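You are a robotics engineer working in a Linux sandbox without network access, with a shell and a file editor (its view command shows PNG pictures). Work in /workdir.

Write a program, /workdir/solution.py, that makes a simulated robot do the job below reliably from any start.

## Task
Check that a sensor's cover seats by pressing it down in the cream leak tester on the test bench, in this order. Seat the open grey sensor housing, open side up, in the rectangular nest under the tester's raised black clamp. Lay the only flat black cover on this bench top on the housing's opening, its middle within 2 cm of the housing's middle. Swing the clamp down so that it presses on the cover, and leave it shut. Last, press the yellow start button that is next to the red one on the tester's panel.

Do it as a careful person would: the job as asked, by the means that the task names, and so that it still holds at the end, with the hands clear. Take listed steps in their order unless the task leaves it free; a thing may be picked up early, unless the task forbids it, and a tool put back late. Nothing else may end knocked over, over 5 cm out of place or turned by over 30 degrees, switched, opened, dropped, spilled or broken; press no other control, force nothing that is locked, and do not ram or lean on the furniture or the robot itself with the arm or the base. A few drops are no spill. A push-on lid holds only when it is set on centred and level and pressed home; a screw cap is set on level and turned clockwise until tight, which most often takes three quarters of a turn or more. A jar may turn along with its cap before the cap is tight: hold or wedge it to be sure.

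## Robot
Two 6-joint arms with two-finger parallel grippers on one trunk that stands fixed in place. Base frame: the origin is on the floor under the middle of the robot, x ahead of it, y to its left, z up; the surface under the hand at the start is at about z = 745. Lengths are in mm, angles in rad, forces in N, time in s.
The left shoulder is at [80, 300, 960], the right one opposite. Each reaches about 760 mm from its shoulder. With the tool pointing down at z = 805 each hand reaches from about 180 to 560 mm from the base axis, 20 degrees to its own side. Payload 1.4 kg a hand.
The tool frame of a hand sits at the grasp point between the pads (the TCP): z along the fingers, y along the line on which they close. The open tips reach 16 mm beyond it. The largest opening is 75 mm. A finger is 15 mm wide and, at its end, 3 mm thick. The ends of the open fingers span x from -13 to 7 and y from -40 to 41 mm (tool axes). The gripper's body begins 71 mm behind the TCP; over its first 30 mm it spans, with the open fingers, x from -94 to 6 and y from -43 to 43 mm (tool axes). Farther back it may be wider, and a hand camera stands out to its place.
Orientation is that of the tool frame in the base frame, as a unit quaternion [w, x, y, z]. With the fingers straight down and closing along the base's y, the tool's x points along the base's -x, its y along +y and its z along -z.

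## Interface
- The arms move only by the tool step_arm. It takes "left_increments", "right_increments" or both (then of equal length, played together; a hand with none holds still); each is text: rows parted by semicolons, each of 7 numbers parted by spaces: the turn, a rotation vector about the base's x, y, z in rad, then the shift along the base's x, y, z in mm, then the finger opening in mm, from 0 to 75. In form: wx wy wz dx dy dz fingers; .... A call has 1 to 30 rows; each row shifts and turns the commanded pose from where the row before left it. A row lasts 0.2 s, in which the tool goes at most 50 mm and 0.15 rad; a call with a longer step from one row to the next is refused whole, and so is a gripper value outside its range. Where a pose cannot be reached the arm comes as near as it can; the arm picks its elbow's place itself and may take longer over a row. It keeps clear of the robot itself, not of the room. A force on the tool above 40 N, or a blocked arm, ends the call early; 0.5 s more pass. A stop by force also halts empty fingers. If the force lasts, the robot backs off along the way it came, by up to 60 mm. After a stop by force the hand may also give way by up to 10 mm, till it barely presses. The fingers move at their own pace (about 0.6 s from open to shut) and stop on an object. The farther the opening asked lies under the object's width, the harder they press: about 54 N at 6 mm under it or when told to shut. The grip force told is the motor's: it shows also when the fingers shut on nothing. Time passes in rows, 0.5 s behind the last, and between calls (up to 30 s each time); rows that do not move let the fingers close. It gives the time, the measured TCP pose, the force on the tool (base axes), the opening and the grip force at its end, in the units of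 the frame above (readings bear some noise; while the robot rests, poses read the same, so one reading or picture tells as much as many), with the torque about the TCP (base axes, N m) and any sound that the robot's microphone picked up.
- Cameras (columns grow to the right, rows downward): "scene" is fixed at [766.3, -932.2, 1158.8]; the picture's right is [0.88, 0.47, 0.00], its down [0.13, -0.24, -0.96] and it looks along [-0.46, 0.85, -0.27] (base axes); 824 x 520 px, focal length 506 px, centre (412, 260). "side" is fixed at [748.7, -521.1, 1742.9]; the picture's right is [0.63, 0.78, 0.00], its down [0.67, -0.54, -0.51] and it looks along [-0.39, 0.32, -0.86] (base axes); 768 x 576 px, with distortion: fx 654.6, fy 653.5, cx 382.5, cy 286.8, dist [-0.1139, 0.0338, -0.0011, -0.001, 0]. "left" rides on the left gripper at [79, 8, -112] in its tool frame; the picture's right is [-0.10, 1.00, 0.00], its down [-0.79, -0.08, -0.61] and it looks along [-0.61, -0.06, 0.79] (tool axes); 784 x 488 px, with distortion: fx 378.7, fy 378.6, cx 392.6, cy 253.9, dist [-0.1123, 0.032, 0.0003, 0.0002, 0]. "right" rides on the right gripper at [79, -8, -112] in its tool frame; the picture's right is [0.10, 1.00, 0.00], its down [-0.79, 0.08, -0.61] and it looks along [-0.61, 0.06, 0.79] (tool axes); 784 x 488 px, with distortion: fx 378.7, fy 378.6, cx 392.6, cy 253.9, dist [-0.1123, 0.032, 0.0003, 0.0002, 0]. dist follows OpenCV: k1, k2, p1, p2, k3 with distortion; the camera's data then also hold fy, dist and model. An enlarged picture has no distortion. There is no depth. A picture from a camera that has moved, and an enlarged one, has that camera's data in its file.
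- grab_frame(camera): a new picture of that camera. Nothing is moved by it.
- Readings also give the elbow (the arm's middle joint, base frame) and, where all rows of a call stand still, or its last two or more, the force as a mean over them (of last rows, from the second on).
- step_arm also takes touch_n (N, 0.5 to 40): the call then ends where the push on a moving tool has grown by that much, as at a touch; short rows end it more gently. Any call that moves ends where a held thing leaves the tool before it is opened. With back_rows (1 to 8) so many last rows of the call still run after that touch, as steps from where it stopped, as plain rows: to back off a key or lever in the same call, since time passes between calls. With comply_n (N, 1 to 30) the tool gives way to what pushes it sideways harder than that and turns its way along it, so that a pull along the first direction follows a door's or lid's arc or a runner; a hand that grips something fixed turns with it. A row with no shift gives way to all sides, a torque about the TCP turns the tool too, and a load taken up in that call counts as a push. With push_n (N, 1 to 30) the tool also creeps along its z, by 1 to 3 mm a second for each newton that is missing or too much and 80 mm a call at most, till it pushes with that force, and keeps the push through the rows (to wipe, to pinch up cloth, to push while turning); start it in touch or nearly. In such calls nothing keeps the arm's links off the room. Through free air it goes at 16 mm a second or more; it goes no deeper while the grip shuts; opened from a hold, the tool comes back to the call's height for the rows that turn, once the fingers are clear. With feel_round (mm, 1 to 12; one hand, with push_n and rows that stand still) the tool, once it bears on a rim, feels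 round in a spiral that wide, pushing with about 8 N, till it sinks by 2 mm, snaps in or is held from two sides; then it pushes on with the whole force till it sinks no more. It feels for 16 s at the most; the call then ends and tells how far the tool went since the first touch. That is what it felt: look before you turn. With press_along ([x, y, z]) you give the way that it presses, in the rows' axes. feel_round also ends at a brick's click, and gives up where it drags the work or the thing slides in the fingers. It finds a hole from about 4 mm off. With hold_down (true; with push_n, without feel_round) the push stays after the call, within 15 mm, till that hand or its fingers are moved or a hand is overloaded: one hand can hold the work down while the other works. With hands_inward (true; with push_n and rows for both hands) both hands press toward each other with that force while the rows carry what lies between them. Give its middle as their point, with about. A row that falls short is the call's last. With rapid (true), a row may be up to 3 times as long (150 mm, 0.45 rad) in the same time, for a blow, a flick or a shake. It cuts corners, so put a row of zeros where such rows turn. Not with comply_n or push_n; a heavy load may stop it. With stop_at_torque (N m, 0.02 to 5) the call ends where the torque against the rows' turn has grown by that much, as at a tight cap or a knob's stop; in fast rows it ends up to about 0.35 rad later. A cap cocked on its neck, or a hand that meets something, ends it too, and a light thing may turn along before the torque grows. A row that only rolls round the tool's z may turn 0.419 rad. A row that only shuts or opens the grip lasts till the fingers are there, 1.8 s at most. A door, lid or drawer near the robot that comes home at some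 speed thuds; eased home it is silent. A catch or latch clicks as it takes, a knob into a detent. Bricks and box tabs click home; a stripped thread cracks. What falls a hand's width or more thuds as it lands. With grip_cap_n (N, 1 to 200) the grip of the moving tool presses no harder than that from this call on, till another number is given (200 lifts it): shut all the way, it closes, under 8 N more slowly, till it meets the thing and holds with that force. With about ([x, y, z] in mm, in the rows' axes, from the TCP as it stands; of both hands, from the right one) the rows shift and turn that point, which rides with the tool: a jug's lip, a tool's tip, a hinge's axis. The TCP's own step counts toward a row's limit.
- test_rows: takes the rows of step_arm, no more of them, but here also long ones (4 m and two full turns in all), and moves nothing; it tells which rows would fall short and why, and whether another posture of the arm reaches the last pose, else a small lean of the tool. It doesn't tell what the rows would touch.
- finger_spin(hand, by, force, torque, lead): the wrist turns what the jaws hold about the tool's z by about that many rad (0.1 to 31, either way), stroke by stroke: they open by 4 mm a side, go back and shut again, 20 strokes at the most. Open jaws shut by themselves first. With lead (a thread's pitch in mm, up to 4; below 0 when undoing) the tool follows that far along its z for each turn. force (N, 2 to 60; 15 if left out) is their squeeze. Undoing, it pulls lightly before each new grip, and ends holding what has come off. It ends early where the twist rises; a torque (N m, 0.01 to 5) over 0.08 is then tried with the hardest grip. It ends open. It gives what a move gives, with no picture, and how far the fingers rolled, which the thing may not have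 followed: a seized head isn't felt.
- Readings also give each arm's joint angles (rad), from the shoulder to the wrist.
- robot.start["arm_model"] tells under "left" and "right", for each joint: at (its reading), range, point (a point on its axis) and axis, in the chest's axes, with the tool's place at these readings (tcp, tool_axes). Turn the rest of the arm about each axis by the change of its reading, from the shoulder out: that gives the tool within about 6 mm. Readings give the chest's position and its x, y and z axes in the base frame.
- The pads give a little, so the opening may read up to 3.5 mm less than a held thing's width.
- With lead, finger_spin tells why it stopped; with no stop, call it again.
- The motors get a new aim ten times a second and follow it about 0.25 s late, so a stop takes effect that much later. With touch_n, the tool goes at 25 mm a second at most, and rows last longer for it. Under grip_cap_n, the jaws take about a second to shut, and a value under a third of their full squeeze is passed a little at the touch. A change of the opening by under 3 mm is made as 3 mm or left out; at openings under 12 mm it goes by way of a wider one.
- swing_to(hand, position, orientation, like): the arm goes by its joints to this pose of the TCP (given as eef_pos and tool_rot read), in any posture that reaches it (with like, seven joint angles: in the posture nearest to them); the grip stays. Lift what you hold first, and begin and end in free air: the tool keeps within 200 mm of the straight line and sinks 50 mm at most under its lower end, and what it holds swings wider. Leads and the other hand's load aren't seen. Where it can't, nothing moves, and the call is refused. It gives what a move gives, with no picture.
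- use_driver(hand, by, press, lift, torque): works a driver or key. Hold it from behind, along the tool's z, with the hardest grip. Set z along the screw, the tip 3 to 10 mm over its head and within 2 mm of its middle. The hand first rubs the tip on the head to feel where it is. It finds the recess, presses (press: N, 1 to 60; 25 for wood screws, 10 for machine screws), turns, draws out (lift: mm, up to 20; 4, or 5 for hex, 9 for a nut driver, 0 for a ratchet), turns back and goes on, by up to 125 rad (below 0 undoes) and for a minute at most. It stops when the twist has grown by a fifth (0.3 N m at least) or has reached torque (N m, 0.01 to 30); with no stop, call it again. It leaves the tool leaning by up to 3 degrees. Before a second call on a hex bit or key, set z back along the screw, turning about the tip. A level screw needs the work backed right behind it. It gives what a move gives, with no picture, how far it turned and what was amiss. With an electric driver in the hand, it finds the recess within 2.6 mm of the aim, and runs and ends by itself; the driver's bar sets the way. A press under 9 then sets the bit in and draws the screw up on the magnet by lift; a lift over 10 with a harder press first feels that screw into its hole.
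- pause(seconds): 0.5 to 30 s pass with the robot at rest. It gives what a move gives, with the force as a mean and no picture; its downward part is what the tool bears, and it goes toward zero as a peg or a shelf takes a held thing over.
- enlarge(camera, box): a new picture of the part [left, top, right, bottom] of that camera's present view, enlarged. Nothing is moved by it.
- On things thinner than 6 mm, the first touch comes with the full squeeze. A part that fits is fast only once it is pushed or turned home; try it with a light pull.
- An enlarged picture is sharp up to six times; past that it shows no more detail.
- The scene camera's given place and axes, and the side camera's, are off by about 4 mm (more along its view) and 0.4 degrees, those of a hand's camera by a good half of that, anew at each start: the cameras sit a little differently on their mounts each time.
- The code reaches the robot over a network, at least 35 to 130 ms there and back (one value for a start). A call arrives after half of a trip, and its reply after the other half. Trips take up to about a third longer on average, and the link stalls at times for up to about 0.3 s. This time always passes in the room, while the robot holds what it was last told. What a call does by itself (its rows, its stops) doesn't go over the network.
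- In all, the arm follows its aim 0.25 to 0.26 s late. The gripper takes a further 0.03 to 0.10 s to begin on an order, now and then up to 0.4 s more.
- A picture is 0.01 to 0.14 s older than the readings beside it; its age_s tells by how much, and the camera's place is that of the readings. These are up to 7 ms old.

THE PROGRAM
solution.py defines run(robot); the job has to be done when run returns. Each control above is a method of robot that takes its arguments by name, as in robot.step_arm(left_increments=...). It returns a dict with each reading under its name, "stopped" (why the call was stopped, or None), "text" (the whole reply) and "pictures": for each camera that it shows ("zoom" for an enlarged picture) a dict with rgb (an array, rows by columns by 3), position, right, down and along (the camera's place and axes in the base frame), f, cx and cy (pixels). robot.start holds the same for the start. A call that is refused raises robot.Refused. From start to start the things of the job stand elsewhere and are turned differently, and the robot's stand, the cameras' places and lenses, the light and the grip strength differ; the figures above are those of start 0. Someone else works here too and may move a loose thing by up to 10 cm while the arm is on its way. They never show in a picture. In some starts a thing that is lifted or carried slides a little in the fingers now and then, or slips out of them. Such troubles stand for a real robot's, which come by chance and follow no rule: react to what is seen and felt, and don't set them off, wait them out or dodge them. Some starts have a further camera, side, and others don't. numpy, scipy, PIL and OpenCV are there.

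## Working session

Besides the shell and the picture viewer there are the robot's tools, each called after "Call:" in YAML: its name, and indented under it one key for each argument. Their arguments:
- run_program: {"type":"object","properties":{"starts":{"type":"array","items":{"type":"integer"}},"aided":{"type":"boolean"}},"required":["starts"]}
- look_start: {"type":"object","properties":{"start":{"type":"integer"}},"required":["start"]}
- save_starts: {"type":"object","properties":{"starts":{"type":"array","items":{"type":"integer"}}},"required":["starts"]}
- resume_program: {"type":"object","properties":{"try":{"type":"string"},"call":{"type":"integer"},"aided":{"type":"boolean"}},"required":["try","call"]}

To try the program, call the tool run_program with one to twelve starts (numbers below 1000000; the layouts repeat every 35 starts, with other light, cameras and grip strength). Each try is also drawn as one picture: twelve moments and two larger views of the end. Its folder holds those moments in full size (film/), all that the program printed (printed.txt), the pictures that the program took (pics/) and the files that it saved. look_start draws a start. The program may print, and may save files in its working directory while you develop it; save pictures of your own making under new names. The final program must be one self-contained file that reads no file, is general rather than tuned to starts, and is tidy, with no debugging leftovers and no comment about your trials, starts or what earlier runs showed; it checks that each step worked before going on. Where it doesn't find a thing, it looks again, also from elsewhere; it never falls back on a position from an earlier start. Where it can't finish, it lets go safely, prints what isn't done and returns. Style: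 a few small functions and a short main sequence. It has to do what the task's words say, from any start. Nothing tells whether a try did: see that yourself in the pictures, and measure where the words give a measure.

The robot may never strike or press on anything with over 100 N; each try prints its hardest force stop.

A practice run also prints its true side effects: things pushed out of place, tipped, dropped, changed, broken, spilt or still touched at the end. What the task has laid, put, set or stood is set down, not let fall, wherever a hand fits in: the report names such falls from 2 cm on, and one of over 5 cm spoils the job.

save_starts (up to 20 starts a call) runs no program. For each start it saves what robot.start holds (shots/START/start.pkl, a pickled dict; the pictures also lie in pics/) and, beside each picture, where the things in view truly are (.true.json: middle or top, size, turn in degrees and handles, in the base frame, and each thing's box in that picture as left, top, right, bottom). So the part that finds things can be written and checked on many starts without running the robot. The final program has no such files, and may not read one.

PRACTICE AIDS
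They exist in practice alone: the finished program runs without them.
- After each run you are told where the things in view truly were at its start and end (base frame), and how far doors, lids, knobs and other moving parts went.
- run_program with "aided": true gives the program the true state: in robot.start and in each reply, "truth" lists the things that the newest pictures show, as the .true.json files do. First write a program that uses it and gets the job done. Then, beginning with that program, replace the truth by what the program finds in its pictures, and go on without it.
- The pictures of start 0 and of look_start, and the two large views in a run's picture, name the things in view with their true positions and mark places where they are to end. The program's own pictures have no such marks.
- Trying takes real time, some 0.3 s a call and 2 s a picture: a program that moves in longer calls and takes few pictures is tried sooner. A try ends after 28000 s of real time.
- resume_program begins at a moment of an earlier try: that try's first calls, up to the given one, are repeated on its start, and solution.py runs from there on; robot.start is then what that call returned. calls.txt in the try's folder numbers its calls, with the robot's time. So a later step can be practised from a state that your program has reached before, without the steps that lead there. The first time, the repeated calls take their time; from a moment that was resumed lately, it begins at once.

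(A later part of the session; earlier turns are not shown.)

```bash
cd /workdir && sed -n 1,420p dev/core.py
```

```text
"""Seat the sensor housing and its cover in the leak tester, shut the clamp and press start.

Everything is planned in the work frame. Its origin lies on the bench top under the middle of the
nest, x points toward the tester's panel, y to the left and z up. Lengths are in mm and poses are
4 x 4 matrices. The hand cameras find things by fitting edge models to their pictures, and each
picture of the tester's fixture also corrects what the arm believes about its own joints.
"""
from contextlib import suppress
from functools import cache
from itertools import combinations, product

import cv2
import numpy as np
from numpy.linalg import inv, norm
from scipy.spatial.transform import Rotation

DEGREE = np.pi / 180
TIP = 16            # how far the fingertips reach beyond the tool's origin
WIDE = 75           # largest opening of the fingers
WIDTH = 52          # width of the housing and the cover, across which both are gripped
BENCH_FRONT = -195
CARRY_HEIGHT = 46
SHY = 1             # parts are set down this far short, as the hand nearly touches the raised clamp
LEAST_SEEN = 0.18   # share of a shape's edges that has to be in view
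GOOD_MATCH = 0.68   # share of those that the picture has to show
FAIR_MATCH = 0.6    # the same for the fixture, once its place is known
HALF_TURN = np.diag([-1.0, -1, 1, 1])


class Trouble(Exception):
    """The job cannot be carried on."""


# ------------------------------------------------------------------------------------ poses

def frame(shift=(0, 0, 0), turn=(0, 0, 0)):
    pose = np.eye(4)
    pose[:3, :3] = cv2.Rodrigues(np.array(turn, float))[0]
    pose[:3, 3] = shift
    return pose


def level(x, y, z, yaw=0):
    return frame((x, y, z), (0, 0, yaw * DEGREE))


def hand_at(point, yaw=0, pitch=0):
    """The pose with the fingertips at a point; with a pitch they lean away from the camera."""
    return level(*point, yaw) @ frame(turn=(0, np.pi - pitch * DEGREE, 0)) @ frame((0, 0, -TIP))


def shifted(pose, x=0, y=0, z=0):
    return frame((x, y, z)) @ pose


def nudged(pose, steps, pivot=None):
    """The pose after a step (shift and turn in work axes) about its origin or another pivot."""
    pivot = pose[:3, 3] if pivot is None else pivot
    moves = np.tile(np.eye(4), steps.shape[:-1] + (1, 1))
    moves[..., :3, :3] = Rotation.from_rotvec(steps[..., 3:]).as_matrix()
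    moves[..., :3, 3] = pivot + steps[..., :3] - moves[..., :3, :3] @ pivot
    return moves @ pose


def step_to(goal, pose):
    turn = cv2.Rodrigues(goal[:3, :3] @ pose[:3, :3].T)[0].ravel()
    return np.r_[goal[:3, 3] - pose[:3, 3], turn]


def apply(pose, points):
    return points @ pose[:3, :3].T + pose[:3, 3]


def tips(hand):
    return apply(hand, np.array([0, 0, TIP]))


def tilt(pose):
    return np.arccos(min(1, pose[2, 2])) / DEGREE


def doubts(shift, turn, axes=np.eye(4)):
    """The covariance of a step, from its spreads in mm and in degrees along a pose's axes."""
    sizes = np.r_[np.ones(3) * shift, np.ones(3) * turn * DEGREE]
    spread = np.kron(np.eye(2), axes[:3, :3]) * sizes
    return spread @ spread.T


# ------------------------------------------------------------------------------------ shapes

def block(x, y, z):
    """A box given by its extent along each axis, as its lowest and highest corner."""
    return np.array([x, y, z], float).T


def rectangle(x, y, z):
    corners = np.array([(x[0], y[0], z), (x[1], y[0], z), (x[1], y[1], z), (x[0], y[1], z)], float)
    return list(zip(corners, np.roll(corners, -1, axis=0)))


def uprights(x, y, z):
    return [(np.array([a, b, z[0]]), np.array([a, b, z[1]])) for a in x for b in y]


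def ring(radius):
    turns = np.linspace(0, 2 * np.pi, 21)
    return radius * np.c_[np.cos(turns), np.sin(turns), 0 * turns]


def box_edges(box):
    x, y, z = box.T
    return rectangle(x, y, z[0]) + rectangle(x, y, z[1]) + uprights(x, y, z)


def walls(outer, inner, z):
    (a, b), (c, d) = outer, inner
    return [block((-a, -c), (-b, b), z), block((c, a), (-b, b), z),
            block((-a, a), (-b, -d), z), block((-a, a), (d, b), z)]


def sampled(edges, spacing):
    """Points along the edges, each with the direction of its edge."""
    samples = []
    for start, end in edges:
        count = max(2, int(norm(end - start) / spacing))
        samples += [(start + (end - start) * (i + 0.5) / count, (end - start) / norm(end - start))
                    for i in range(count)]
    return np.array(samples, np.float32)


class Shape:
    """A thing as the camera knows it: its top outline, its other edges and its solid boxes.

    A plain thing is so dark that of its edges only the silhouette and the marks show.
    """

    def __init__(self, name, outline, edges, solids, spacing, plain=False, marks=()):
        self.name, self.solids, self.plain = name, np.array(solids), plain
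        self.outline = sampled(outline, 3 * spacing)
        self.edges = sampled(outline + edges + list(marks), spacing)
        self.faint = plain & (np.arange(len(self.edges)) < len(sampled(outline + edges, spacing)))
        self.height = self.solids[:, 1, 2].max()


LONG, SHORT = (-36, 36), (-26, 26)
PLATE = block((-91, 128.5), (-100, 100), (0, 22))
NEST = block((-38.1, 38.1), (-59.4, 59.4), (22, 36.2))
RECESS = (-30.2, 30.2), (-52, 52)
POST = block((71.6, 99.4), (-30, 30), (22, 73))
RAISED_CLAMP = [block((74, 98), (-23, 23), (71, 190)), block((50, 80), (-33, 33), (142, 190))]
NEIGHBOURS = [block((180, 500), (-290, 85), (0, 600)),          # the tester's cabinet
              block((15, 300), (145, 405), (0, 60)), block((45, 300), (145, 405), (0, 100)),
              block((75, 300), (125, 420), (0, 245)),           # parts bins and their shelf
              block((-85, 300), (415, 750), (0, 85)),
              block((0, 300), (450, 700), (0, 600))]            # the pin press
FURNITURE = np.array([PLATE, NEST, POST] + RAISED_CLAMP + NEIGHBOURS)
FLOOR = 30          # height of the nest's floor
SEATED_HOUSING = block(SHORT, LONG, (FLOOR, FLOOR + 22))

FIXTURE = Shape(
    "fixture",
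    rectangle(*PLATE.T[:2], 22) + rectangle(*NEST.T[:2], 36.2),
    rectangle(*PLATE.T[:2], 2.2) + rectangle(*NEST.T[:2], 22) + box_edges(POST)
    + rectangle(*RECESS, 36.2) + rectangle(*RECESS, FLOOR),
    [PLATE, POST] + RAISED_CLAMP + NEIGHBOURS + walls((38.1, 59.4), (30.2, 52), (22, 36.2)), 4)
HOUSING = Shape(
    "housing",
    rectangle(LONG, SHORT, 22),
    rectangle((-33, 33), (-23, 23), 22) + rectangle((-33, 33), (-23, 23), 3)
    + rectangle(LONG, SHORT, 0) + uprights(LONG, SHORT, (0, 22)),
    walls((36, 26), (33, 23), (0, 22)) + [block(LONG, SHORT, (0, 3)),
                                          block((-48, -36), (-11, 11), (0, 17)),
                                          block((36, 48), (-11, 11), (0, 17))], 2.5)
DOT = np.array([24, -16, 3])    # the middle of the white vent on the cover
COVER = Shape(
    "cover", rectangle(LONG, SHORT, 3), rectangle(LONG, SHORT, 0), [block(LONG, SHORT, (0, 3))],
    2.5, plain=True, marks=list(zip(DOT + ring(4), DOT + ring(4)[1:])))

PAD = block((-106, -65), (-32, 32), (-26, -3.6))    # these three as seen from the clamp's hinge
LEVER = block((-104, 0), (-22, 22), (-4, 5))
HANDLE = block((-102, -88), (-7.5, 7.5), (5, 44))
CLAMP = Shape("clamp", box_edges(PAD), box_edges(LEVER) + box_edges(HANDLE),
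              [PAD, LEVER, HANDLE], 3, plain=True)
RAISED = 85
PANEL = 178         # x of the buttons' faces


def clamp_at(angle):
    return frame((85, 0, 81), (0, angle * DEGREE, 0))


def hand_pieces(opening):
    """The hand as convex pieces in the tool frame: first those that its own camera can see."""
    def piece(*corners):
        return np.array(corners, float)

    seen = [piece(*product((7, -30), (-opening / 2 - 25, -opening / 2 + 35), (-62, -72))),
            piece(*product((2, -30), (-45, 45), (-69, -85)))]
    for side in (-1, 1):
        mirror, shift = np.array([1, side, 1]), np.array([0, opening / 2, 0])
        knuckle = [(7, 8, -12), (7, 0, -12), (-26, 0, -12), (-26, 5, -12)]
        seen += [(piece(*knuckle, *product((7, -7), (0, 3), (TIP,))) + shift) * mirror,
                 (piece(*knuckle, (7, 25, -50), (7, 25, -71), (7, 0, -71), (-55, 0, -50),
                        (-55, 25, -71)) + shift) * mirror]
    unseen = [piece(*product((-94, 6), (-43, 43), (-71, -88))),
              piece(*product((-76, -12), (-32, 32), (-88, -190))),
              piece(*product((66, 102), (-22, 22), (-104, -138)))]
    return seen, unseen


def fingers(opening):
    """The silhouette that the fingers show to their own camera."""
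    rim = np.array([(9.8, 18.35, -48), (7.85, 6.25, -13.6), (6.3, 2.35, 15.7), (5.15, 0, 16.25),
                    (-5.3, 0, 16.15), (-17.95, 0, 1.8), (-40.3, 0, -33)]) + (0, opening / 2, 0)
    edges = [edge for side in (rim, rim * (1, -1, 1)) for edge in zip(side, side[1:])]
    return Shape("fingers", edges, [], [block((-94, 6), (-43, 43), (-101, -71))], 2)


@cache
def hand_points(opening):
    seen, unseen = hand_pieces(opening)
    return np.array([a + (b - a) * share for piece in seen + unseen
                     for a, b in combinations(piece, 2) for share in (0, 1 / 3, 2 / 3, 1)])


def clearance(points, boxes=FURNITURE):
    """The least gap between the points and the boxes; below zero where they overlap."""
    gaps = np.maximum(boxes[:, None, 0] - points, points - boxes[:, None, 1])
    return (norm(np.maximum(gaps, 0), axis=2) + np.minimum(gaps.max(axis=2), 0)).min()


def blocked(points, eye, boxes, behind=False):
    """Which points have a box between them and the eye or, where asked for, behind them."""
    ray = eye - points + 1e-6
    ends = (boxes[:, :, None] + np.array([0.3, -0.3])[:, None, None] - points) / ray
    enter, leave = ends.min(axis=1).max(axis=2), ends.max(axis=1).min(axis=2)
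    return ((enter < leave) & ((leave > 0) | behind) & (enter < 1)).any(axis=0)


# ------------------------------------------------------------------------------------ vision

def camera_pose(shot):
    u, _, vt = np.linalg.svd(np.array([shot["right"], shot["down"], shot["along"]]).T)
    pose = frame(shot["position"])
    pose[:3, :3] = u @ vt
    return pose


def lookup(image, pixels):
    pixels = np.asarray(pixels, np.float32)
    flat = pixels.reshape(len(pixels), -1, 2)
    values = cv2.remap(image, flat, None, cv2.INTER_LINEAR, borderMode=cv2.BORDER_REPLICATE)
    return values.reshape(pixels.shape[:-1] + image.shape[2:])


class View:
    """A hand camera's picture, the pose it was taken from, and what stands in its way."""

    def __init__(self, shot, hand, mount, opening):
        self.shot, self.hand, self.mount, self.blockers = shot, hand, mount, []
        self.colour = cv2.GaussianBlur(shot["rgb"].astype(np.float32), (0, 0), 0.7)
        log = np.log(self.colour + 12)
        self.tones = np.dstack([log.mean(axis=2), 1.5 * (log[..., 1] - log[..., 0])])
        fingers = np.zeros(log.shape[:2], np.uint8)
        for piece in hand_pieces(opening)[0]:
            corners = self.lens(apply(inv(mount), piece)).astype(np.int32)
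            cv2.fillPoly(fingers, [cv2.convexHull(corners)], 1)
        self.free = 1 - cv2.dilate(fingers, np.ones((15, 15), np.uint8)).astype(np.float32)
        self.free[:5] = self.free[-5:] = self.free[:, :5] = self.free[:, -5:] = 0

    @property
    def camera(self):
        return self.hand @ self.mount

    def lens(self, points):
        """Pixels of points given in the camera's frame."""
        shot, depth = self.shot, np.maximum(points[..., 2], 10)
        k1, k2, p1, p2, k3 = (float(k) for k in shot.get("dist", np.zeros(5)))
        x, y = np.clip(points[..., 0] / depth, -3, 3), np.clip(points[..., 1] / depth, -3, 3)
        r2 = x * x + y * y
        gain = 1 + r2 * (k1 + r2 * (k2 + r2 * k3))
        u = x * gain + 2 * p1 * x * y + p2 * (r2 + 2 * x * x)
        v = y * gain + 2 * p2 * x * y + p1 * (r2 + 2 * y * y)
        fx, fy = shot["f"], shot.get("fy", shot["f"])
        return np.stack([shot["cx"] + fx * u, shot["cy"] + fy * v], -1)

    def pixels(self, points):
        return self.lens(apply(inv(self.camera), points))

    def traces(self, samples, poses):
        """Pixels and unit normals of edge samples, for each of the poses of their shape."""
        into = (inv(self.camera) @ poses).astype(np.float32)
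        turn = np.swapaxes(into[..., :3, :3], -1, -2)
        points = samples[:, 0] @ turn + into[..., None, :3, 3]
        pixels = self.lens(points)
        along = self.lens(points + samples[:, 1] @ turn) - pixels
        along /= norm(along, axis=-1, keepdims=True) + 1e-6
        return pixels, np.stack([along[..., 1], -along[..., 0]], -1)

    def visible(self, shape, pose):
        """The edge samples of a shape that the picture should show."""
        own, eye = shape.edges[:, 0], self.camera[:3, 3]
        points = apply(pose, own)
        seen = lookup(self.free, self.pixels(points)) > 0.9
        seen &= ~blocked(own, apply(inv(pose), eye), shape.solids, shape.faint)
        for other, place in self.blockers:
            if other is not shape:
                seen &= ~blocked(apply(inv(place), points), apply(inv(place), eye), other.solids)
        return shape.edges[seen]

    def slopes(self, blur):
        smooth = cv2.GaussianBlur(self.tones, (0, 0), blur)
        return np.dstack([cv2.Sobel(smooth, -1, 1, 0), cv2.Sobel(smooth, -1, 0, 1)]) * (blur / 8)


def edge_match(view, slopes, samples, poses):
    """For each pose, how well the picture's edges run along the samples, from 0 to 1."""
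    pixels, normals = view.traces(samples, poses)
    slope, nx, ny = lookup(slopes, pixels), normals[..., :1], normals[..., 1:]
    across = norm(slope[..., :2] * nx + slope[..., 2:] * ny, axis=-1)
    along = norm(slope[..., :2] * ny - slope[..., 2:] * nx, axis=-1)
    strength = np.maximum(across - along, 0)
    free = lookup(view.free, pixels)
    return (free * strength / (strength + 0.04) + (1 - free) * 0.3).mean(axis=-1)


def nearest_edges(view, pixels, normals, radius):
    """How far along each normal the nearest clear edge lies, and whether there is one."""
    places = np.arange(-radius - 1, radius + 1.01, 0.5)
    tangents = normals[:, ::-1] * (1, -1)
    patch = (pixels[:, None, None] + normals[:, None, None] * places[:, None, None]
             + tangents[:, None, None] * np.arange(-2, 3)[:, None])
    profile = lookup(view.colour, patch).mean(axis=2)
    brightness = norm(profile.mean(axis=1) + 12, axis=1)
    rise = norm(profile[:, 2:] - profile[:, :-2], axis=2) / brightness[:, None]
    before, here, after = rise[:, :-2], rise[:, 1:-1], rise[:, 2:]
    at = places[2:-2] + 0.25 * (before - after) / np.minimum(before + after - 2 * here, -1e-6)
    peak = (here >= after) & (here > before) & (here > 0.025)
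    nearness = np.exp(-0.5 * (np.clip(at, -50, 50) / (0.6 * radius)) ** 2)
    merit = peak * np.minimum(here, 0.15) * nearness
    best = np.arange(len(pixels)), merit.argmax(axis=1)
    return np.where(peak[best], at[best], 0), peak[best]


def sift(view, samples, pose, doubt, pivot):
    """Try many steps from a pose at random; returns the few that match the picture best."""
    samples = samples[np.linspace(0, len(samples) - 1, 100).astype(int)]
    random = np.random.default_rng(0)

    def draw(count):
        return random.multivariate_normal(np.zeros(6), doubt, count)

    def score(steps, blur):
        return edge_match(view, view.slopes(blur), samples, nudged(pose, steps, pivot))

    steps = draw(6000) * random.choice((0.5, 1, 2), (6000, 1))
    steps = steps[np.argsort(-score(steps, 4))[:24]]
    for blur, size in ((3, 0.3), (3, 0.2), (2, 0.12), (2, 0.07)):
        trials = steps[:, None] + np.r_[np.zeros((1, 6)), draw(79) * size]
        scores = score(trials.reshape(-1, 6), blur).reshape(len(steps), -1)
        steps = trials[np.arange(len(steps)), scores.argmax(axis=1)]
    return steps[np.argsort(-scores.max(axis=1))[:3]]


def refine(view, shape, pose, doubt, pivot, step):
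    """Draw a shape's edges onto the nearest edges in the picture, beginning with a step."""
    prior = inv(4 * doubt)
    for radius in (6, 4, 3, 2, 2):
        now = nudged(pose, step, pivot)
        samples = view.visible(shape, now)
        if len(samples) < LEAST_SEEN * len(shape.edges):
            return step, doubt, 0.0
        pixels, normals = view.traces(samples, now)
        away, found = nearest_edges(view, pixels, normals, radius)
        points = apply(now, samples[:, 0].astype(float))
        moves = list(np.eye(3)) + [np.cross(axis, points - pivot - step[:3]) for axis in np.eye(3)]
        flows = [view.pixels(points + move * 1e-3) - view.pixels(points) for move in moves]
        slope, change = (np.array(flows) * normals).sum(axis=2).T * 1e3, np.zeros(6)
        for _ in range(5):
            weight = found / (1 + ((away - slope @ change) / (radius / 4)) ** 2) / 1.5 ** 2
            firmness = slope.T @ (weight[:, None] * slope) + prior
            change = np.linalg.solve(firmness, slope.T @ (weight * away) - prior @ step)
        step = step + change
    share = (found & (abs(away - slope @ change) < 1)).mean()
    return step, inv(firmness), share - 0.01 * step @ prior @ step


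def fit(view, shape, pose, doubt, pivot=None):
    """Fit a shape near a pose that is known up to the covariance doubt.

    Returns the fitted pose, its covariance and the share of its edges that were found.
    """
    pivot = pose[:3, 3] if pivot is None else pivot
    samples = view.visible(shape, pose)
    if len(samples) < LEAST_SEEN * len(shape.edges) / 2:
        return pose, doubt, 0.0
    fits = [refine(view, shape, pose, doubt, pivot, step)
            for step in (np.zeros(6), *sift(view, samples, pose, doubt, pivot))]
    step, left, quality = max(fits, key=lambda result: result[2])
    return nudged(pose, step, pivot), left, quality


def true_mount(shot, mount, opening):
    """The camera's pose on the hand, corrected by where its picture shows the fingers."""
    view = View(shot, np.eye(4), mount, opening)
    view.free[:] = 1
    doubt = doubts((1.5, 1.5, 3), 0.25, mount)
    pose, _, quality = fit(view, fingers(opening), np.eye(4), doubt, mount[:3, 3])
    return inv(pose) @ mount if quality > GOOD_MATCH else mount


def is_mat(colour):
    return (colour[..., 1] > 1.35 * colour[..., 0]) & (colour[..., 1] > colour[..., 2])


def likely_poses(view, shape, places, yaws, count):
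    """The level poses at distinct places whose outline matches the picture best."""
    pixels = view.pixels(places + (0, 0, shape.outline[:, 0, 2].max()))
    places = places[(lookup(view.free, pixels[None])[0] > 0.5)
                    & ~is_mat(lookup(view.colour, pixels[None])[0])]
```

```bash
cd /workdir && sed -n 420,830p dev/core.py
```

```text
                    & ~is_mat(lookup(view.colour, pixels[None])[0])]
    if not len(places):
        return []
    blur = np.clip(900 / np.median(norm(places - view.camera[:3, 3], axis=1)), 2, 4)
    slopes, poses, scores = view.slopes(blur), [], []
    for yaw in yaws:
        poses.append(np.tile(level(0, 0, 0, yaw), (len(places), 1, 1)))
        poses[-1][:, :3, 3] = places
        scores.append(edge_match(view, slopes, shape.outline, poses[-1]))
    poses, scores, best = np.concatenate(poses), np.concatenate(scores), []
    while len(best) < count and scores.max() > 0.35:
        best.append(poses[scores.argmax()])
        scores[norm(poses[:, :2, 3] - best[-1][:2, 3], axis=1) < 12] = 0
    return best


def onto_dot(view, guess):
    """A guess of the cover's pose, shifted onto the white dot that shows nearby, else None."""
    shifts = np.array(list(product(range(-20, 21), range(-20, 21), [0])), float)
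    pixels = view.pixels(apply(guess, DOT + shifts[:, None] + np.r_[ring(1.5), ring(7.5)]))
    inner, outer = np.split(lookup(view.tones, pixels)[..., 0], 2, axis=1)
    contrast = inner.min(axis=1) - np.percentile(outer, 85, axis=1)
    contrast *= lookup(view.free, pixels).mean(axis=1) > 0.7
    dot = (contrast > contrast.max() / 2) & (norm(shifts - shifts[contrast.argmax()], axis=1) < 7)
    return guess @ frame(shifts[dot].mean(axis=0)) if contrast.max() > 0.72 else None


def shows_dot(view, part, pose, slack):
    """Whether the part is the cover and has its dot where a pose on the fixture would put it.

    Against the dark fixture the dot is a surer sign than the cover's edges.
    """
    found = onto_dot(view, pose) if part is COVER and is_near_fixture(pose) else None
    return found is not None and norm(found[:3, 3] - pose[:3, 3]) < slack


def match(view, part, guess, likely, possible):
    """The part's pose near a guess and the quality of the match, or None and 0.

    The likely covariance is tried first; a pose that is just possible has to match clearly better.
    """
    guess = onto_dot(view, guess) if part is COVER else guess
    if guess is None:
        return None, 0
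    pivot = apply(guess, DOT * (part is COVER))
    pose, _, quality = fit(view, part, guess, likely, pivot)
    if quality < 0.9:
        other, _, better = fit(view, part, guess, possible, pivot)
        if better - 0.1 > quality:
            pose, quality = other, better
    return (pose, quality) if quality > GOOD_MATCH else (None, 0)


def support(part, x, y):
    """The height at which a part would come to lie at points of the bench."""
    def over(extent):
        return (extent[0][0] < x) & (x < extent[0][1]) & (extent[1][0] < y) & (y < extent[1][1])

    heights = [FLOOR + HOUSING.height * (part is COVER), NEST[1, 2], PLATE[1, 2]]
    return np.select([over(RECESS), over(NEST.T), over(PLATE.T)], heights, 0)


def unrest(part, pose):
    """By how much the lower or the higher half of a part misses what it should rest on."""
    underside = np.array(list(product(np.linspace(*LONG, 25), np.linspace(*SHORT, 19), [0])))
    x, y, z = apply(pose, underside).T
    halves = np.array_split((z - support(part, x, y))[np.argsort(z)], 2)
    return max(abs(gaps.min()) for gaps in halves)


def is_near_fixture(pose):
    return clearance(pose[None, :3, 3], PLATE[None]) < 50


def credit(part, pose, quality):
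    """How far a match is to be believed: the fixture's own edges mimic steep or sunken parts."""
    if pose is None or pose[2, 3] < support(part, *pose[:2, 3]) - 14:
        return 0
    return quality - 0.012 * max(0, tilt(pose) - 5) * min(1, unrest(part, pose) / 8)


def spot(view, part, *guesses):
    """The part's pose if the picture shows it lying near one of the guesses, else None."""
    aside = 1.5 if part is COVER else 8
    flat, leaning = doubts((aside, aside, 2), (0.7, 0.7, 6)), doubts(aside / 2 + 3, 7)
    loose = doubts((aside, aside, 6), (1.5, 1.5, 4))
    found = [match(view, part, guess, flat, leaning if is_near_fixture(guess) else loose)
             for guess in guesses]
    best = max(found, key=lambda result: credit(part, *result), default=(None, 0))
    return best[0] if credit(part, *best) > GOOD_MATCH else None


def find(view, part):
    """The part's pose wherever on the bench the picture shows it, else None."""
    x, y = np.array(list(product(range(-215, 160, 4), range(-480, 440, 4))), float).T
    places = np.c_[x, y, support(part, x, y)]
    places = places[~blocked(places + (0, 0, part.height), view.camera[:3, 3], FURNITURE[2:])]
    guesses = likely_poses(view, part, places, range(0, 180, 6), 8)
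    return spot(view, part, *guesses, *(guess @ HALF_TURN for guess in guesses if part is COVER))


def clamp_angle(view):
    """The angle at which the clamp's silhouette matches the picture best."""
    slopes = view.slopes(1.5)

    def score(angle):
        samples = view.visible(CLAMP, clamp_at(angle))
        return edge_match(view, slopes, samples, clamp_at(angle)) if len(samples) > 30 else 0
    return max(np.arange(0, RAISED + 1, 1.0), key=score)


def buttons(view, mask):
    """The places on the panel of the round patches in a mask that have a button's size."""
    y, z = np.meshgrid(np.arange(-150, 100), np.arange(170, 340))
    places = np.dstack([np.full(y.shape, PANEL), y, z]).astype(float)
    pixels = view.pixels(places)
    patches = (lookup(mask.astype(np.float32), pixels) * lookup(view.free, pixels) > 0.5)
    count, labels = cv2.connectedComponents(patches.astype(np.uint8))
    spots = [places[labels == label] for label in range(1, count)]
    return [spot.mean(axis=0) for spot in spots
            if len(spot) > 150 and (np.ptp(spot, axis=0)[1:] < 36).all()]


def start_button(view):
    """The middle of the yellow button that is next to a red one, else None."""
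    r, g, b = np.moveaxis(view.colour, 2, 0)
    reds = buttons(view, (r > 1.9 * g) & (r > 50))
    yellows = buttons(view, (b < 0.5 * g) & (0.55 * r < g) & (g < 1.15 * r) & (r > 50))
    return next((yellow for yellow in yellows for red in reds
                 if norm(yellow - red) < 90 and abs(yellow[2] - red[2]) < 15), None)


# ------------------------------------------------------------------------------------ arms

FRICTION = np.array([0.1, 0.45, 0.2, 0.15, 0.2, 0.2]) * DEGREE   # by which each joint trails
STIFFNESS = np.array([80, 80, 80, 10, 10, 10]) * 1000.0          # of each joint, in N mm per rad
LIMIT_MARGIN = np.array([3, 3, 26, 3, 3, 3]) * DEGREE
MISREADING = np.array([0.5, 0.7, 1, 3, 2, 2.5]) * DEGREE         # spread of each joint's offset
PLAY = doubts(2, 0.5)
ELBOW = 2
STRETCH = np.array([0, -0.43, 1, -0.57, 0, 0])      # turns that only make the arm shorter
MOTOR = np.array(list(product((-60, -95), (-30, 0, 30), (-136, -166, -196))))   # at the wrist
OUTWARD = np.array([-45, 0, 0, 0, 0, 0]) * DEGREE   # turns that swing either arm to its own side


class Arm:
    """One arm: where its hand truly is, and how to bring it to a pose in the work frame."""

    def __init__(self, robot, side):
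        model = robot.start["arm_model"][side]
        chest = np.array(robot.start["chest position"])
        self.robot, self.side, self.reply = robot, side, robot.start
        self.real = [i for i, (low, high) in enumerate(model["range"]) if high > low]
        self.zero, limits, points, axes = (np.array(model[key], float)[self.real]
                                           for key in ("at", "range", "point", "axis"))
        self.limits, self.points = limits.T, points + chest
        self.axes = axes / norm(axes, axis=1)[:, None]
        self.tool = frame(model["tcp"] + chest, cv2.Rodrigues(np.array(model["tool_axes"]).T)[0])
        self.stand = frame((-520, 150, -745))               # the base frame, a guess until surveyed
        self.offsets, self.play = np.zeros(6), np.zeros(6)  # lasting and passing reading errors
        self.doubt = np.diag(np.r_[MISREADING, 200, 200, 4, 1.5 * DEGREE]) ** 2
        self.home = self.command = self.joints
        hand, slope = self.chain(self.joints)
        self.anchor = slope[:3]     # at the start the hand's place is read well despite the offsets
        shot = robot.start["pictures"][side]
        self.mount = true_mount(shot, inv(hand) @ camera_pose(shot), self.reading("gripper_width"))
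        self.opening, self.load, self.held = WIDE, None, None
        self.surveyed = self.clicked = False
        self.failures = []          # the hand's poses for grips that came to nothing

    def reading(self, name):
        return self.reply[f"{self.side}_{name}"]

    @property
    def joints(self):
        return np.array(self.reading("joint angles"))[self.real]

    @property
    def pose(self):
        return self.locate(self.joints)[0]

    def chain(self, joints, link=np.eye(4)):
        """The hand's pose at these joint angles, and how it changes with each of them."""
        points, axes = [], []
        for point, axis, angle in zip(self.points, self.axes, joints - self.zero):
            points.append(apply(link, point))
            axes.append(link[:3, :3] @ axis)
            hinge = frame(turn=axis * angle)
            hinge[:3, 3] = point - hinge[:3, :3] @ point
            link = link @ hinge
        pose = link @ self.tool
        return pose, np.c_[np.cross(axes, pose[:3, 3] - points), axes].T

    def locate(self, joints):
        link = self.stand @ frame(-self.anchor @ self.offsets)
        pose, slope = self.chain(joints + self.offsets, link)
        return nudged(pose, self.play), slope

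    def bearing(self, pose):
        """The direction from the shoulder to the hand, and the hand's yaw beside it."""
        x, y = (pose[:3, 3] - apply(self.stand, self.points[0]))[:2]
        direction, yaw = np.arctan2(y, x), np.arctan2(-pose[0, 1], pose[1, 1])
        return direction, (yaw - direction + np.pi) % (2 * np.pi) - np.pi

    def gap(self, pose, points):
        """The clearance of points on the hand and of the wrist's motor, which does not roll."""
        wrist = pose @ frame((-44, 0, 0), (0, 0, self.bearing(pose)[1]))
        return clearance(np.r_[apply(pose, points), apply(wrist, MOTOR)])

    def solve(self, goal, joints=None):
        """The joint angles that come nearest to a pose, and by how far they miss it."""
        if joints is None:
            direction, yaw = self.bearing(goal)
            joints = np.r_[direction * self.axes[0, 2], self.zero[1:5], yaw * self.axes[5, 2]]
        low, high = self.limits[0] + LIMIT_MARGIN, self.limits[1] - LIMIT_MARGIN
        scale, joints = np.array([1, 1, 1, 50, 50, 50]), np.clip(joints, low, high)
        for _ in range(25):
            pose, slope = self.locate(joints)
            error, slope = step_to(goal, pose) * scale, slope * scale[:, None]
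            for _ in range(2):
                change = np.linalg.solve(slope.T @ slope + 25 * np.eye(6), slope.T @ error)
                slope[:, np.where(change < 0, joints <= low, joints >= high)] = 0
            joints = np.clip(joints + change / max(1, abs(change).max() / 0.4), low, high)
            if abs(change).max() < 3e-4:
                break
        return joints, norm(error)

    def between(self, start, goal, pace):
        """Poses along a straight line, easing in and out and turning the way the wrist allows."""
        turn = sum(self.bearing(goal)) - sum(self.bearing(start))
        rest = step_to(nudged(goal, np.r_[np.zeros(5), -turn]), start)
        count = int(max(norm(rest[:3]), 250 * np.hypot(turn, norm(rest[3:]))) / pace) + 3
        shares = 0.5 - 0.5 * np.cos(np.pi * np.arange(1, count + 1) / count)
        return [nudged(nudged(start, rest * share), np.r_[np.zeros(5), turn * share])
                for share in shares]

    def send(self, aims):
        """Command these joint angles in turn. False if the robot stopped early."""
        rows = []
        for aim in np.clip(aims, *self.limits):
            step = step_to(self.chain(aim)[0], self.chain(self.command)[0])
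            count = int(max(norm(step[:3]) / 45, norm(step[3:]) / 0.14)) + 1
            row = np.r_[step[3:] / count, step[:3] / count, self.opening]
            rows += [" ".join(f"{value:.5f}" for value in row)] * count
            self.command = aim
        for first in range(0, len(rows), 30):
            text = "; ".join(rows[first:first + 30])
            self.reply = self.robot.step_arm(**{self.side + "_increments": text})
            self.clicked |= "click" in self.reply["text"]
            if self.reply["stopped"] or "out of reach" in self.reply["text"]:
                self.halt()
                return False
        return True

    def halt(self):
        """Command the very pose that the arm is in, so that the command is known again."""
        self.command = self.joints
        with suppress(self.robot.Refused):
            self.reply = self.robot.swing_to(
                hand=self.side, position=self.reading("eef_pos"),
                orientation=self.reading("tool_rot"), like=self.reading("joint angles"))

    def trace(self, path, pace):
        """The joint angles along a path, beginning with the present ones."""
        joints = [self.joints]
        for leg in zip((self.pose, *path), path):
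            for pose in self.between(*leg, pace):
                joints.append(self.solve(pose, joints[-1])[0])
        return np.array(joints)

    def move(self, *path, pace=25):
        """Follow a path through free air, leading each joint that turns by its friction."""
        joints, lead, aims = self.trace(path, pace), self.command - self.joints, []
        if joints[0, ELBOW] < 45 * DEGREE:      # a nearly straight arm follows its stretch loosely
            lead -= STRETCH * lead[ELBOW]
        span = np.ptp(joints, axis=0) / DEGREE
        most = np.where(span > 5, 1.5 * FRICTION, np.inf)
        for last, aim in zip(joints, joints[1:]):
            way = np.sign(aim - last) * (span > 0.6) * (abs(aim - last) > 0.03 * DEGREE)
            lead = np.where(way == 0, lead, way * np.clip(way * lead, FRICTION, most))
            aims.append(aim + lead)
        return self.send(aims + aims[-1:] * (2 if span.max() > 5 else 0))

    def push(self, *path, force=(0, 0, 0), pace=8):
        """Follow a path against a load, adding to the force that the joints bear already."""
        joints = self.trace(path, pace)[1:]
        strain = self.locate(joints[-1])[1][:3].T @ force / STIFFNESS
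        ramp = np.linspace(0, 1, len(joints) + 1)[1:, None]
        return self.send(joints + self.command - self.joints + ramp * strain)

    def settle(self, goal, within=1.5, tries=4, pace=10):
        """Move to a pose and correct until the readings agree with it."""
        for _ in range(tries):
            if norm(step_to(goal, self.pose) * (1, 1, 1, 60, 60, 60)) < within:
                break
            if not self.move(goal, pace=pace):
                return False
            if self.bears():
                break
        return True

    def bears(self):
        """Whether the hand, or what it holds, presses on something below."""
        return self.reading("ft_force")[2] > 7

    def relax(self):
        """Stop pressing: the soft joints would jump if what they press on gave way."""
        self.send([self.joints])

    def grip(self, opening):
        self.opening = opening
        return self.send([self.command] * 3)

    def snapshot(self):
        shot = self.robot.grab_frame(camera=self.side)["pictures"][self.side]
        return View(shot, self.pose, self.mount, self.reading("gripper_width"))

    def calibrate(self, view):
        """Correct the arm's model by where the picture shows the fixture, if it does."""
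        fixture, noise, quality = fit(view, FIXTURE, np.eye(4), doubts(4, 1), view.hand[:3, 3])
        if quality < FAIR_MATCH:
            return False
        seen, self.play = inv(fixture) @ view.hand, np.zeros(6)
        pose, slope = self.locate(self.joints)
        slope[:3] -= self.anchor
        slope = np.c_[slope, np.eye(6)[:, :3], np.r_[-pose[1, 3], pose[0, 3], 0, 0, 0, 1]]
        weights, miss = inv(slope @ self.doubt @ slope.T + PLAY + noise), step_to(seen, pose)
        gain = self.doubt @ slope.T @ weights
        change, self.doubt = gain @ miss, self.doubt - gain @ slope @ self.doubt
        self.offsets = self.offsets + change[:6]
        self.stand = frame(change[6:9], (0, 0, change[9])) @ self.stand
        view.hand = nudged(seen, -noise @ weights @ miss)
        self.play = step_to(view.hand, self.pose)
        return True

    def look(self, *blockers):
        view = self.snapshot()
        view.blockers = [(FIXTURE, np.eye(4)), *blockers]
        if self.load:
            view.blockers.append((self.load, view.hand @ self.held))
        view.calibrated = self.calibrate(view)
        return view

    def travel(self, goal):
        """Go to a pose, drawing back from the furniture on the way as far as it needs."""
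        start, points = self.pose, hand_points(self.opening)
        if self.load:
            points = np.r_[points, apply(self.held, self.load.outline[:, 0])]

        def cost(path):
            legs = zip([start] + path, path)
            poses = [pose for leg in legs for pose in self.between(*leg, 20)]
            return sum(1 + max(0, 20 - self.gap(pose, points)) ** 2 / 20 for pose in poses)

        paths = [[shifted(start, x=-a)] * (a > 0) + [shifted(goal, x=-b)] * (b > 0) + [goal]
                 for a, b in product((0, 45, 90), repeat=2)]
        return self.move(*min(paths, key=cost))

    def rest(self):
        """Swing outward from where the hand began, out of the other arm's way."""
        place = shifted(self.locate(self.home + OUTWARD)[0], z=40)
        if norm(step_to(place, self.pose)[:3]) > 75:
            self.travel(place)


# ------------------------------------------------------------------------------------ planning

def opening_at(pose):
    """How wide the fingers may open round a part; there is little room under the clamp."""
    return WIDTH + 12 if is_near_fixture(pose) else WIDE


def grips(part):
    """Ways to hold a part across its width: their cost and the hand's pose in the part's frame."""
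    for pitch, yaw in product((0, 10, -10, 20, 30), (0, 180)):
        depth = (1 if part.plain else 13) + 7 * abs(np.sin(pitch * DEGREE))
        yield abs(pitch) * (2 if part.plain else 1), hand_at((0, 0, depth), yaw, pitch)


def effort(arm, pose, opening):
    """How awkward a pose is: out of reach, near limits or furniture, or often tried in vain."""
    joints, miss = arm.solve(pose)
    if miss > 4.5:
        return np.inf
    joints = np.array([joints, arm.solve(shifted(pose, z=45), joints)[0]])
    room = np.minimum(joints - arm.limits[0], arm.limits[1] - joints) - LIMIT_MARGIN
    gap = arm.gap(pose, hand_points(opening))
    failed = sum(norm(step_to(pose, other) * np.repeat((1, 150), 3)) < 15 for other in arm.failures)
    return (max(0, 15 - room.min() / DEGREE) + 2 * max(0, 8 - room[:, ELBOW].min() / DEGREE)
            + 8 * miss + max(0, 15 - gap) + 10 * max(0, -gap) + 40 * (failed // 2))


def cheapest(options):
    return min(options, key=lambda option: option[0], default=(np.inf,))


def transfer(arm, pose, goal, ways):
    """The best way for an arm to take a part from a pose to a goal, either way round."""
    options = []
    for cost, grip in ways:
        cost += effort(arm, pose @ grip, opening_at(pose))
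        if cost < np.inf:
            options += [(cost + effort(arm, end @ grip, WIDTH), arm, grip, end)
                        for end in (goal, goal @ HALF_TURN)]
    return cheapest(options)


def relay(arms, part, pose, goal):
    """The best way to set a part down at a free place from which the right arm can finish."""
    takes = sorted(((cost + effort(arm, pose @ grip, opening_at(pose)), arm, grip)
                    for arm in arms for cost, grip in grips(part)), key=lambda take: take[0])[:3]
```

```bash
cd /workdir && sed -n 830,1220p dev/core.py
```

```text
                    for arm in arms for cost, grip in grips(part)), key=lambda take: take[0])[:3]
    options = []
    for x, y, yaw in product((-145, -110), range(0, 300, 35), range(0, 180, 20)):
        place = level(x, -y if part.plain else y, 0, yaw)
        outline = apply(place, part.outline[:, 0] * (1.35, 1.6, 0))
        if clearance(outline) < 12 or outline[:, 0].min() < BENCH_FRONT:
            continue
        onward = transfer(arms[0], place, goal, list(grips(part))[:4])[0]
        onward += norm(place[:2, 3] - pose[:2, 3]) / 40
        options += [(onward + cost + effort(arm, end @ grip, WIDE), arm, grip, end)
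                    for cost, arm, grip in takes if onward + cost < np.inf
                    for end in (place, place @ HALF_TURN)]
    return cheapest(options)


def plan(arms, part, pose, goal):
    """The arm, the grip and the place for the next move of a part toward its goal."""
    best = transfer(arms[0], pose, goal, grips(part))
    if best[0] > 35:
        cost, *way = relay(arms, part, pose, goal)
        best = cheapest([best, (cost + 20, *way)])
    if best[0] == np.inf:
        raise Trouble(f"the {part.name} is out of reach")
    return best[1:]


# ------------------------------------------------------------------------------------ steps

def survey(arm):
    """Find the fixture, which ties the arm to the work frame. Returns the picture that shows it."""
    places = np.array(list(product(range(-180, 180, 6), range(-350, 350, 6), [0])), float)
    y, yaw = (0, 0) if arm.side == "right" else (260, -30)
    for back, aside, z in ((220, 0, 270), (200, -50, 200), (220, -150, 270), (220, 100, 250)):
        arm.move(hand_at((-back, y + aside, z), yaw, 12))
        view = arm.snapshot()
        view.blockers = [(FIXTURE, np.eye(4))]
        fits = [fit(view, FIXTURE, guess, doubts((8, 8, 15), 3))
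                for guess in likely_poses(view, FIXTURE, places, np.arange(-15, 16, 2.5), 4)]
        fixture, _, quality = max(fits, key=lambda result: result[2], default=(None, None, 0))
        if quality > GOOD_MATCH:
            view.hand = inv(fixture) @ view.hand
            arm.surveyed = arm.calibrate(view)
        if arm.surveyed:
            return view
    raise Trouble("the tester's nest is not to be seen")


def ready(arms, arm):
    """Make room for an arm, and tie it to the work frame before its first use."""
    arms[arm is arms[0]].rest()
    if not arm.surveyed:
        survey(arm)


def search(arms, part, view, blockers, likely=()):
    """Find a part, in a picture at hand or else from lookouts; likely poses are tried first."""
    right, left = arms
    lookouts = [(right, -220, -60, 270), (left, -230, 260, 270), (right, -220, -260, 270),
                (right, -170, 30, 170), (right, -230, -100, 150), (left, -270, 220, 170),
                (left, -170, 260, 200), (right, -130, -260, 200)]
    while True:
        pose = next((guess for guess in likely if shows_dot(view, part, guess, 7)), None)
        pose = spot(view, part, *likely) if pose is None else pose
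        pose = find(view, part) if pose is None else pose
        if pose is not None:
            return pose
        if not lookouts:
            raise Trouble(f"the {part.name} is not to be seen")
        arm, *point = lookouts.pop(0)
        ready(arms, arm)
        arm.travel(hand_at(point, pitch=12))
        view = arm.look(*blockers)


def stand_off(arm, pose):
    """Poses that lead up from the given one, first back from anything that overhangs it."""
    points, rise = hand_points(arm.opening), np.clip(120 - tips(pose)[2], 0, 55)
    for back in (0, 30, 60, 90):
        low, high = shifted(pose, x=-back), shifted(pose, x=-back, z=rise)
        if clearance(apply(high, points)) > 12:
            break
    return low, high


def holds(arm):
    return WIDTH - 6 < arm.reading("gripper_width") < WIDTH + 4


def in_hand(arm, view):
    """Measure how the part lies in the fingers. False if it is no longer there."""
    if not holds(arm):
        return False
    pose = view.hand @ arm.held
    if not shows_dot(view, arm.load, pose, 1.5):
        sliding = doubts((7, 1.5, 5), (1.5, 8, 1.5), view.hand)
        pose = match(view, arm.load, pose, doubts(1.2, 1.2), sliding)[0]
    if pose is not None:
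        arm.held = inv(view.hand) @ pose
    return True


def way_out(part, pose):
    """The sideways shift that a part needs before the fingers have room beside it."""
    space = np.array(list(product((-14, 0, 14), (-39, -32, 32, 39), [9 if part.plain else 16])))
    space, side = apply(pose, space), np.r_[pose[:2, 1], 0]
    boxes = np.array([*FURNITURE] + [SEATED_HOUSING] * (part is COVER))
    free = [far for far in range(-30, 31, 2) if clearance(space + far * side, boxes) > 0]
    far = min(free, key=abs, default=0)
    return (far + 5 * np.sign(far)) * side


def drag(arm, part, pose, grip, shift):
    """Slide a part along with the shut fingertips: pressing on a flat one, inside a hollow one."""
    way = shift / norm(shift)
    x, y, _ = way * (0 if part.plain else 16)
    hand = shifted(pose @ grip, x, y, 3 - tips(grip)[2])
    arm.grip(0)
    arm.move(stand_off(arm, shifted(hand, z=30))[0], shifted(hand, z=30), pace=20)
    arm.settle(shifted(hand, z=25), 2)
    arm.settle(shifted(hand, z=-4 if part.plain else 10), 2, 3, pace=8)
    goal = shifted(arm.pose, *shift)
    for _ in range(6):
        if not arm.push(goal, pace=4) or way @ (tips(goal) - tips(arm.pose)) < 2:
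            break
    arm.relax()
    arm.settle(shifted(arm.pose, z=25), 3)


def close_in(arm, part, pose, grip, blockers):
    """Lower the open fingers round a part by sight. False if they cannot get there."""
    sink = 4 if part.plain and pose[2, 3] < FLOOR + 12 else 0   # the tips slide on the support
    for within in (3.5, 4.5, 7):
        arm.settle(shifted(pose @ grip, z=-sink), 2, 3, pace=8)
        view = arm.look(*blockers)
        pose = spot(view, part, pose)
        if pose is None:
            return False
        miss = step_to(pose @ grip, view.hand)[:3]
        strictness = 1 if not sink else 0.5 if arm.bears() else 1.5
        if norm(miss * (0.7, 0.7, strictness)) < within:
            if sink and tilt(pose) > 10:        # the lower finger has to follow the slope
                arm.grip(WIDTH + 4)
                arm.move(shifted(pose @ grip, z=-sink), pace=8)
            return True
        if arm.bears() and miss[2] < -10:       # a finger stands on something
            return False
    return False


def take(arm, part, pose, grip, blockers):
    """Grip a part, looking at it again at each stage of the way down."""
    def above():
        return pose @ level(0, 0, part.height + 8 - tips(grip)[2]) @ grip

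    arm.opening = opening_at(pose)
    arm.travel(shifted(stand_off(arm, above())[1], *50 * pose[:2, 2]))
    pose = spot(arm.look(*blockers), part, pose)
    if pose is None:
        return False
    shift = way_out(part, pose)
    if shift.any():
        drag(arm, part, pose, grip, shift)
        return False
    arm.move(stand_off(arm, above())[0], above(), pace=20)
    pose = spot(arm.look(*blockers), part, pose)
    if pose is None or not (arm.settle(above(), 2) and close_in(arm, part, pose, grip, blockers)):
        return False
    arm.grip(WIDTH - 12)
    arm.load, arm.held = part, inv(grip)
    if holds(arm):
        arm.move(shifted(arm.pose, z=15), pace=8)
    return in_hand(arm, arm.look(*blockers))


def steer(arm, goal, within, blockers, sink=0):
    """Bring the held part to a pose by sight, or until it bears. False if it was lost."""
    for _ in range(4):
        arm.settle(shifted(goal, z=-sink) @ inv(arm.held), 1.5, 3, pace=8)
        view = arm.look(*blockers)
        if not in_hand(arm, view):
            return False
        miss = norm(step_to(goal, view.hand @ arm.held) * (1, 1, 0.7, 20, 20, 50))
        if miss < within or (sink and arm.bears()):
            break
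    return True


def put(arm, goal, blockers):
    """Carry the held part low over the bench to a goal and set it down there."""
    def hand(pose, height):
        return shifted(pose, z=height - pose[2, 3]) @ inv(arm.held)

    on_fixture = goal[2, 3] > 0
    entry, hover = shifted(goal, x=-75 * on_fixture), max(goal[2, 3], NEST[1, 2] * on_fixture) + 7
    arm.move(hand(arm.pose @ arm.held, max(CARRY_HEIGHT, (arm.pose @ arm.held)[2, 3])), pace=15)
    arm.travel(hand(entry, CARRY_HEIGHT))
    if not in_hand(arm, arm.look(*blockers)):
        return False
    arm.settle(hand(entry, hover + 3), 2.5)
    arm.move(hand(goal, hover + 3), pace=15)
    within = 2 if on_fixture else 6
    for _ in range(3):
        if not (steer(arm, shifted(goal, z=hover - goal[2, 3]), within, blockers)
                and steer(arm, goal, 3.5, blockers, sink=2)):
            return False
        if not on_fixture or (arm.pose @ arm.held)[2, 3] < goal[2, 3] + 4:
            break
        arm.relax()
    return True


def open_round(arm):
    """Open the fingers a little; tips that jam between the nest's walls are first lifted out."""
    arm.grip(WIDTH + 8)
    if arm.reading("gripper_width") < WIDTH + 5:
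        arm.grip(WIDTH + 1)
        arm.settle(shifted(arm.pose, z=6), 2, 3, pace=6)
        arm.grip(WIDTH + 8)


def lean_clear(arm, part, rise):
    """Lean the hand back about its tips until it can rise past the clamp. Returns its pose."""
    start, points = arm.pose, hand_points(arm.opening)
    pivot = tips(start) + (arm.opening / 2 * part.plain, 0, 0)
    for lean in (0, 6, 9, 12):
        pose = nudged(start, np.array([0, 0, 0, 0, -lean * DEGREE, 0]), pivot)
        if clearance(apply(shifted(pose, z=rise), points), np.array(RAISED_CLAMP)) > 4:
            break
    if lean:
        arm.move(pose, pace=6)
    return pose


def let_go(arm, part):
    """Open the fingers, lift them over the part and draw back."""
    rise = part.height + 8 - tips(inv(arm.held))[2] if arm.load else 15
    arm.relax()
    if arm.load and arm.reading("gripper_width") > arm.opening + 3:     # else it has slipped out
        open_round(arm)
    arm.load = None
    clear = shifted(lean_clear(arm, part, rise), z=rise)
    arm.settle(clear, 2, 3, pace=6)
    arm.move(*stand_off(arm, clear), pace=15)
    arm.grip(WIDE)


def lies_at(pose, goal, slack):
    """Whether a part lies flat at its goal, either way round."""
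    away = pose[:3, 3] - goal[:3, 3]
    return (norm(away[:2]) < 2 * slack and abs(away[2]) < slack and tilt(pose) < slack
            and abs(pose[:3, 0] @ goal[:3, 1]) < np.sin(2.5 * slack * DEGREE))


def bring(arms, part, goal, view, blockers):
    """Move a part to its goal, taking it up again as often as it needs. Returns where it lies."""
    pose = search(arms, part, view, blockers)
    for _ in range(10):
        arm, grip, place = plan(arms, part, pose, goal)
        ready(arms, arm)
        taken = take(arm, part, pose, grip, blockers)
        arm.failures += [pose @ grip] * (not taken)
        placed = taken and put(arm, place, blockers)
        let_go(arm, part)
        likely = [place, place @ HALF_TURN] + [pose] * (not placed)
        pose = search(arms, part, arm.look(*blockers), blockers, likely)
        if lies_at(pose, goal, 7 if part is COVER else 3.2):
            return pose
    raise Trouble(f"the {part.name} would not stay in its place")


def hook(angle):
    """The pose in which the fingers, astride the clamp's handle, bear on its lever."""
    pitch = 15 + 30 * max(angle, 0) / RAISED
    lift = 16 * np.tan(max(0, pitch + angle - 90) * DEGREE)
    point = apply(clamp_at(angle), np.array([-88, 0, LEVER[1, 2] + lift]))
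    return hand_at(point, 0, pitch) @ frame((-7, 0, 0))


def hook_angle(arm):
    """The clamp's angle, judged by where the fingers are that bear on it."""
    return min(np.arange(-10, RAISED + 6, 0.5), key=lambda a: norm(tips(hook(a)) - tips(arm.pose)))


def press(arm, pose, way):
    """Press along a way from a pose, harder step by step till past a click, and ease off again."""
    past = 0
    for _ in range(9):
        past += arm.clicked
        ahead = way * (way @ (tips(arm.pose) - tips(pose)))
        if not arm.push(shifted(pose, *ahead), force=4 * way) or past == 2:
            break
    arm.relax()


def swing_clamp(arm, angle):
    """Hook the fingers over the lever, swing it down, press it home and lift them off."""
    above = shifted(hook(angle), x=8, z=60 - angle / 4)
    arm.opening, arm.clicked = 28, False
    arm.move(above)
    arm.settle(shifted(above, z=-15), 2.5)
    arm.move(shifted(hook(angle), x=6), pace=10)
    for _ in range(16):
        angle = hook_angle(arm)
        if arm.clicked or angle < 12 or not arm.push(hook(angle - 7), hook(max(angle - 14, 6))):
            break
    press(arm, hook(0), np.array([0, 0, -1]))
    arm.move(shifted(arm.pose, x=-10, z=60), pace=15)


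def sight_clamp(arm, blockers):
    """The clamp's angle, judged from in front in a picture that also shows the fixture."""
    arm.opening = WIDE
    for back, z in ((130, 180), (165, 200), (150, 160)):
        arm.travel(hand_at((-back, 0, z), 0, 35))
        view = arm.look(*blockers)
        if view.calibrated:
            break
    return clamp_angle(view)


def shut_clamp(arm, blockers):
    """Swing the clamp down until it has clicked home and is seen to stay there."""
    angle = sight_clamp(arm, blockers)
    for tries in range(4):
        swing_clamp(arm, RAISED if angle > RAISED - 8 else angle)
        angle = sight_clamp(arm, blockers + [(CLAMP, clamp_at(0))])
        if angle < 6 and (arm.clicked or tries):
            return
    raise Trouble("the clamp would not stay shut")


def press_start(arm):
    """Find the start button, close in on it by sight and press it until it clicks."""
    for aside, up in ((0, 0), (30, -20), (-30, 20), (0, 0)):
        arm.opening = WIDE
        arm.move(hand_at((PANEL - 110, -35 + aside, 260 + up), 0, 88))
        button = start_button(arm.snapshot())
        if button is None:
            continue
        arm.opening, arm.clicked = 0, False
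        arm.move(hand_at(button - (45, 0, 0), 0, 90))
        closer = start_button(arm.snapshot())
        pose = hand_at(button if closer is None else closer, 0, 90)
        arm.settle(shifted(pose, x=-12), 2.5)
        arm.push(pose)
        press(arm, pose, np.array([1, 0, 0]))
        arm.move(shifted(pose, x=-110))
        if arm.clicked:
            return
    raise Trouble("the start button did not click")


def give_up(arm):
    """Set down whatever the arm still holds, right where it is."""
    if arm.load:
        x, y, z = (arm.pose @ arm.held)[:3, 3]
        arm.settle(shifted(arm.pose, z=support(arm.load, x, y) - z))
        let_go(arm, arm.load)


def run(robot):
    arms = right, left = Arm(robot, "right"), Arm(robot, "left")
    to_do = ["seat the housing", "lay the cover on it", "shut the clamp", "press start"]
    try:
        overview = survey(right)
        left.stand = right.stand
        housing = bring(arms, HOUSING, level(-SHY, 0, FLOOR, 90), overview, [])
        to_do.pop(0)
        seated = [(HOUSING, housing)]
        bring(arms, COVER, shifted(housing, x=-SHY, z=HOUSING.height), overview, seated)
        to_do.pop(0)
        shut_clamp(right, seated)
        to_do.pop(0)
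        press_start(right)
    except (Trouble, robot.Refused) as trouble:
        for arm in arms:
            with suppress(robot.Refused):
                give_up(arm)
        print(f"Stopped because {trouble}. Not done: {', '.join(to_do)}.")
```

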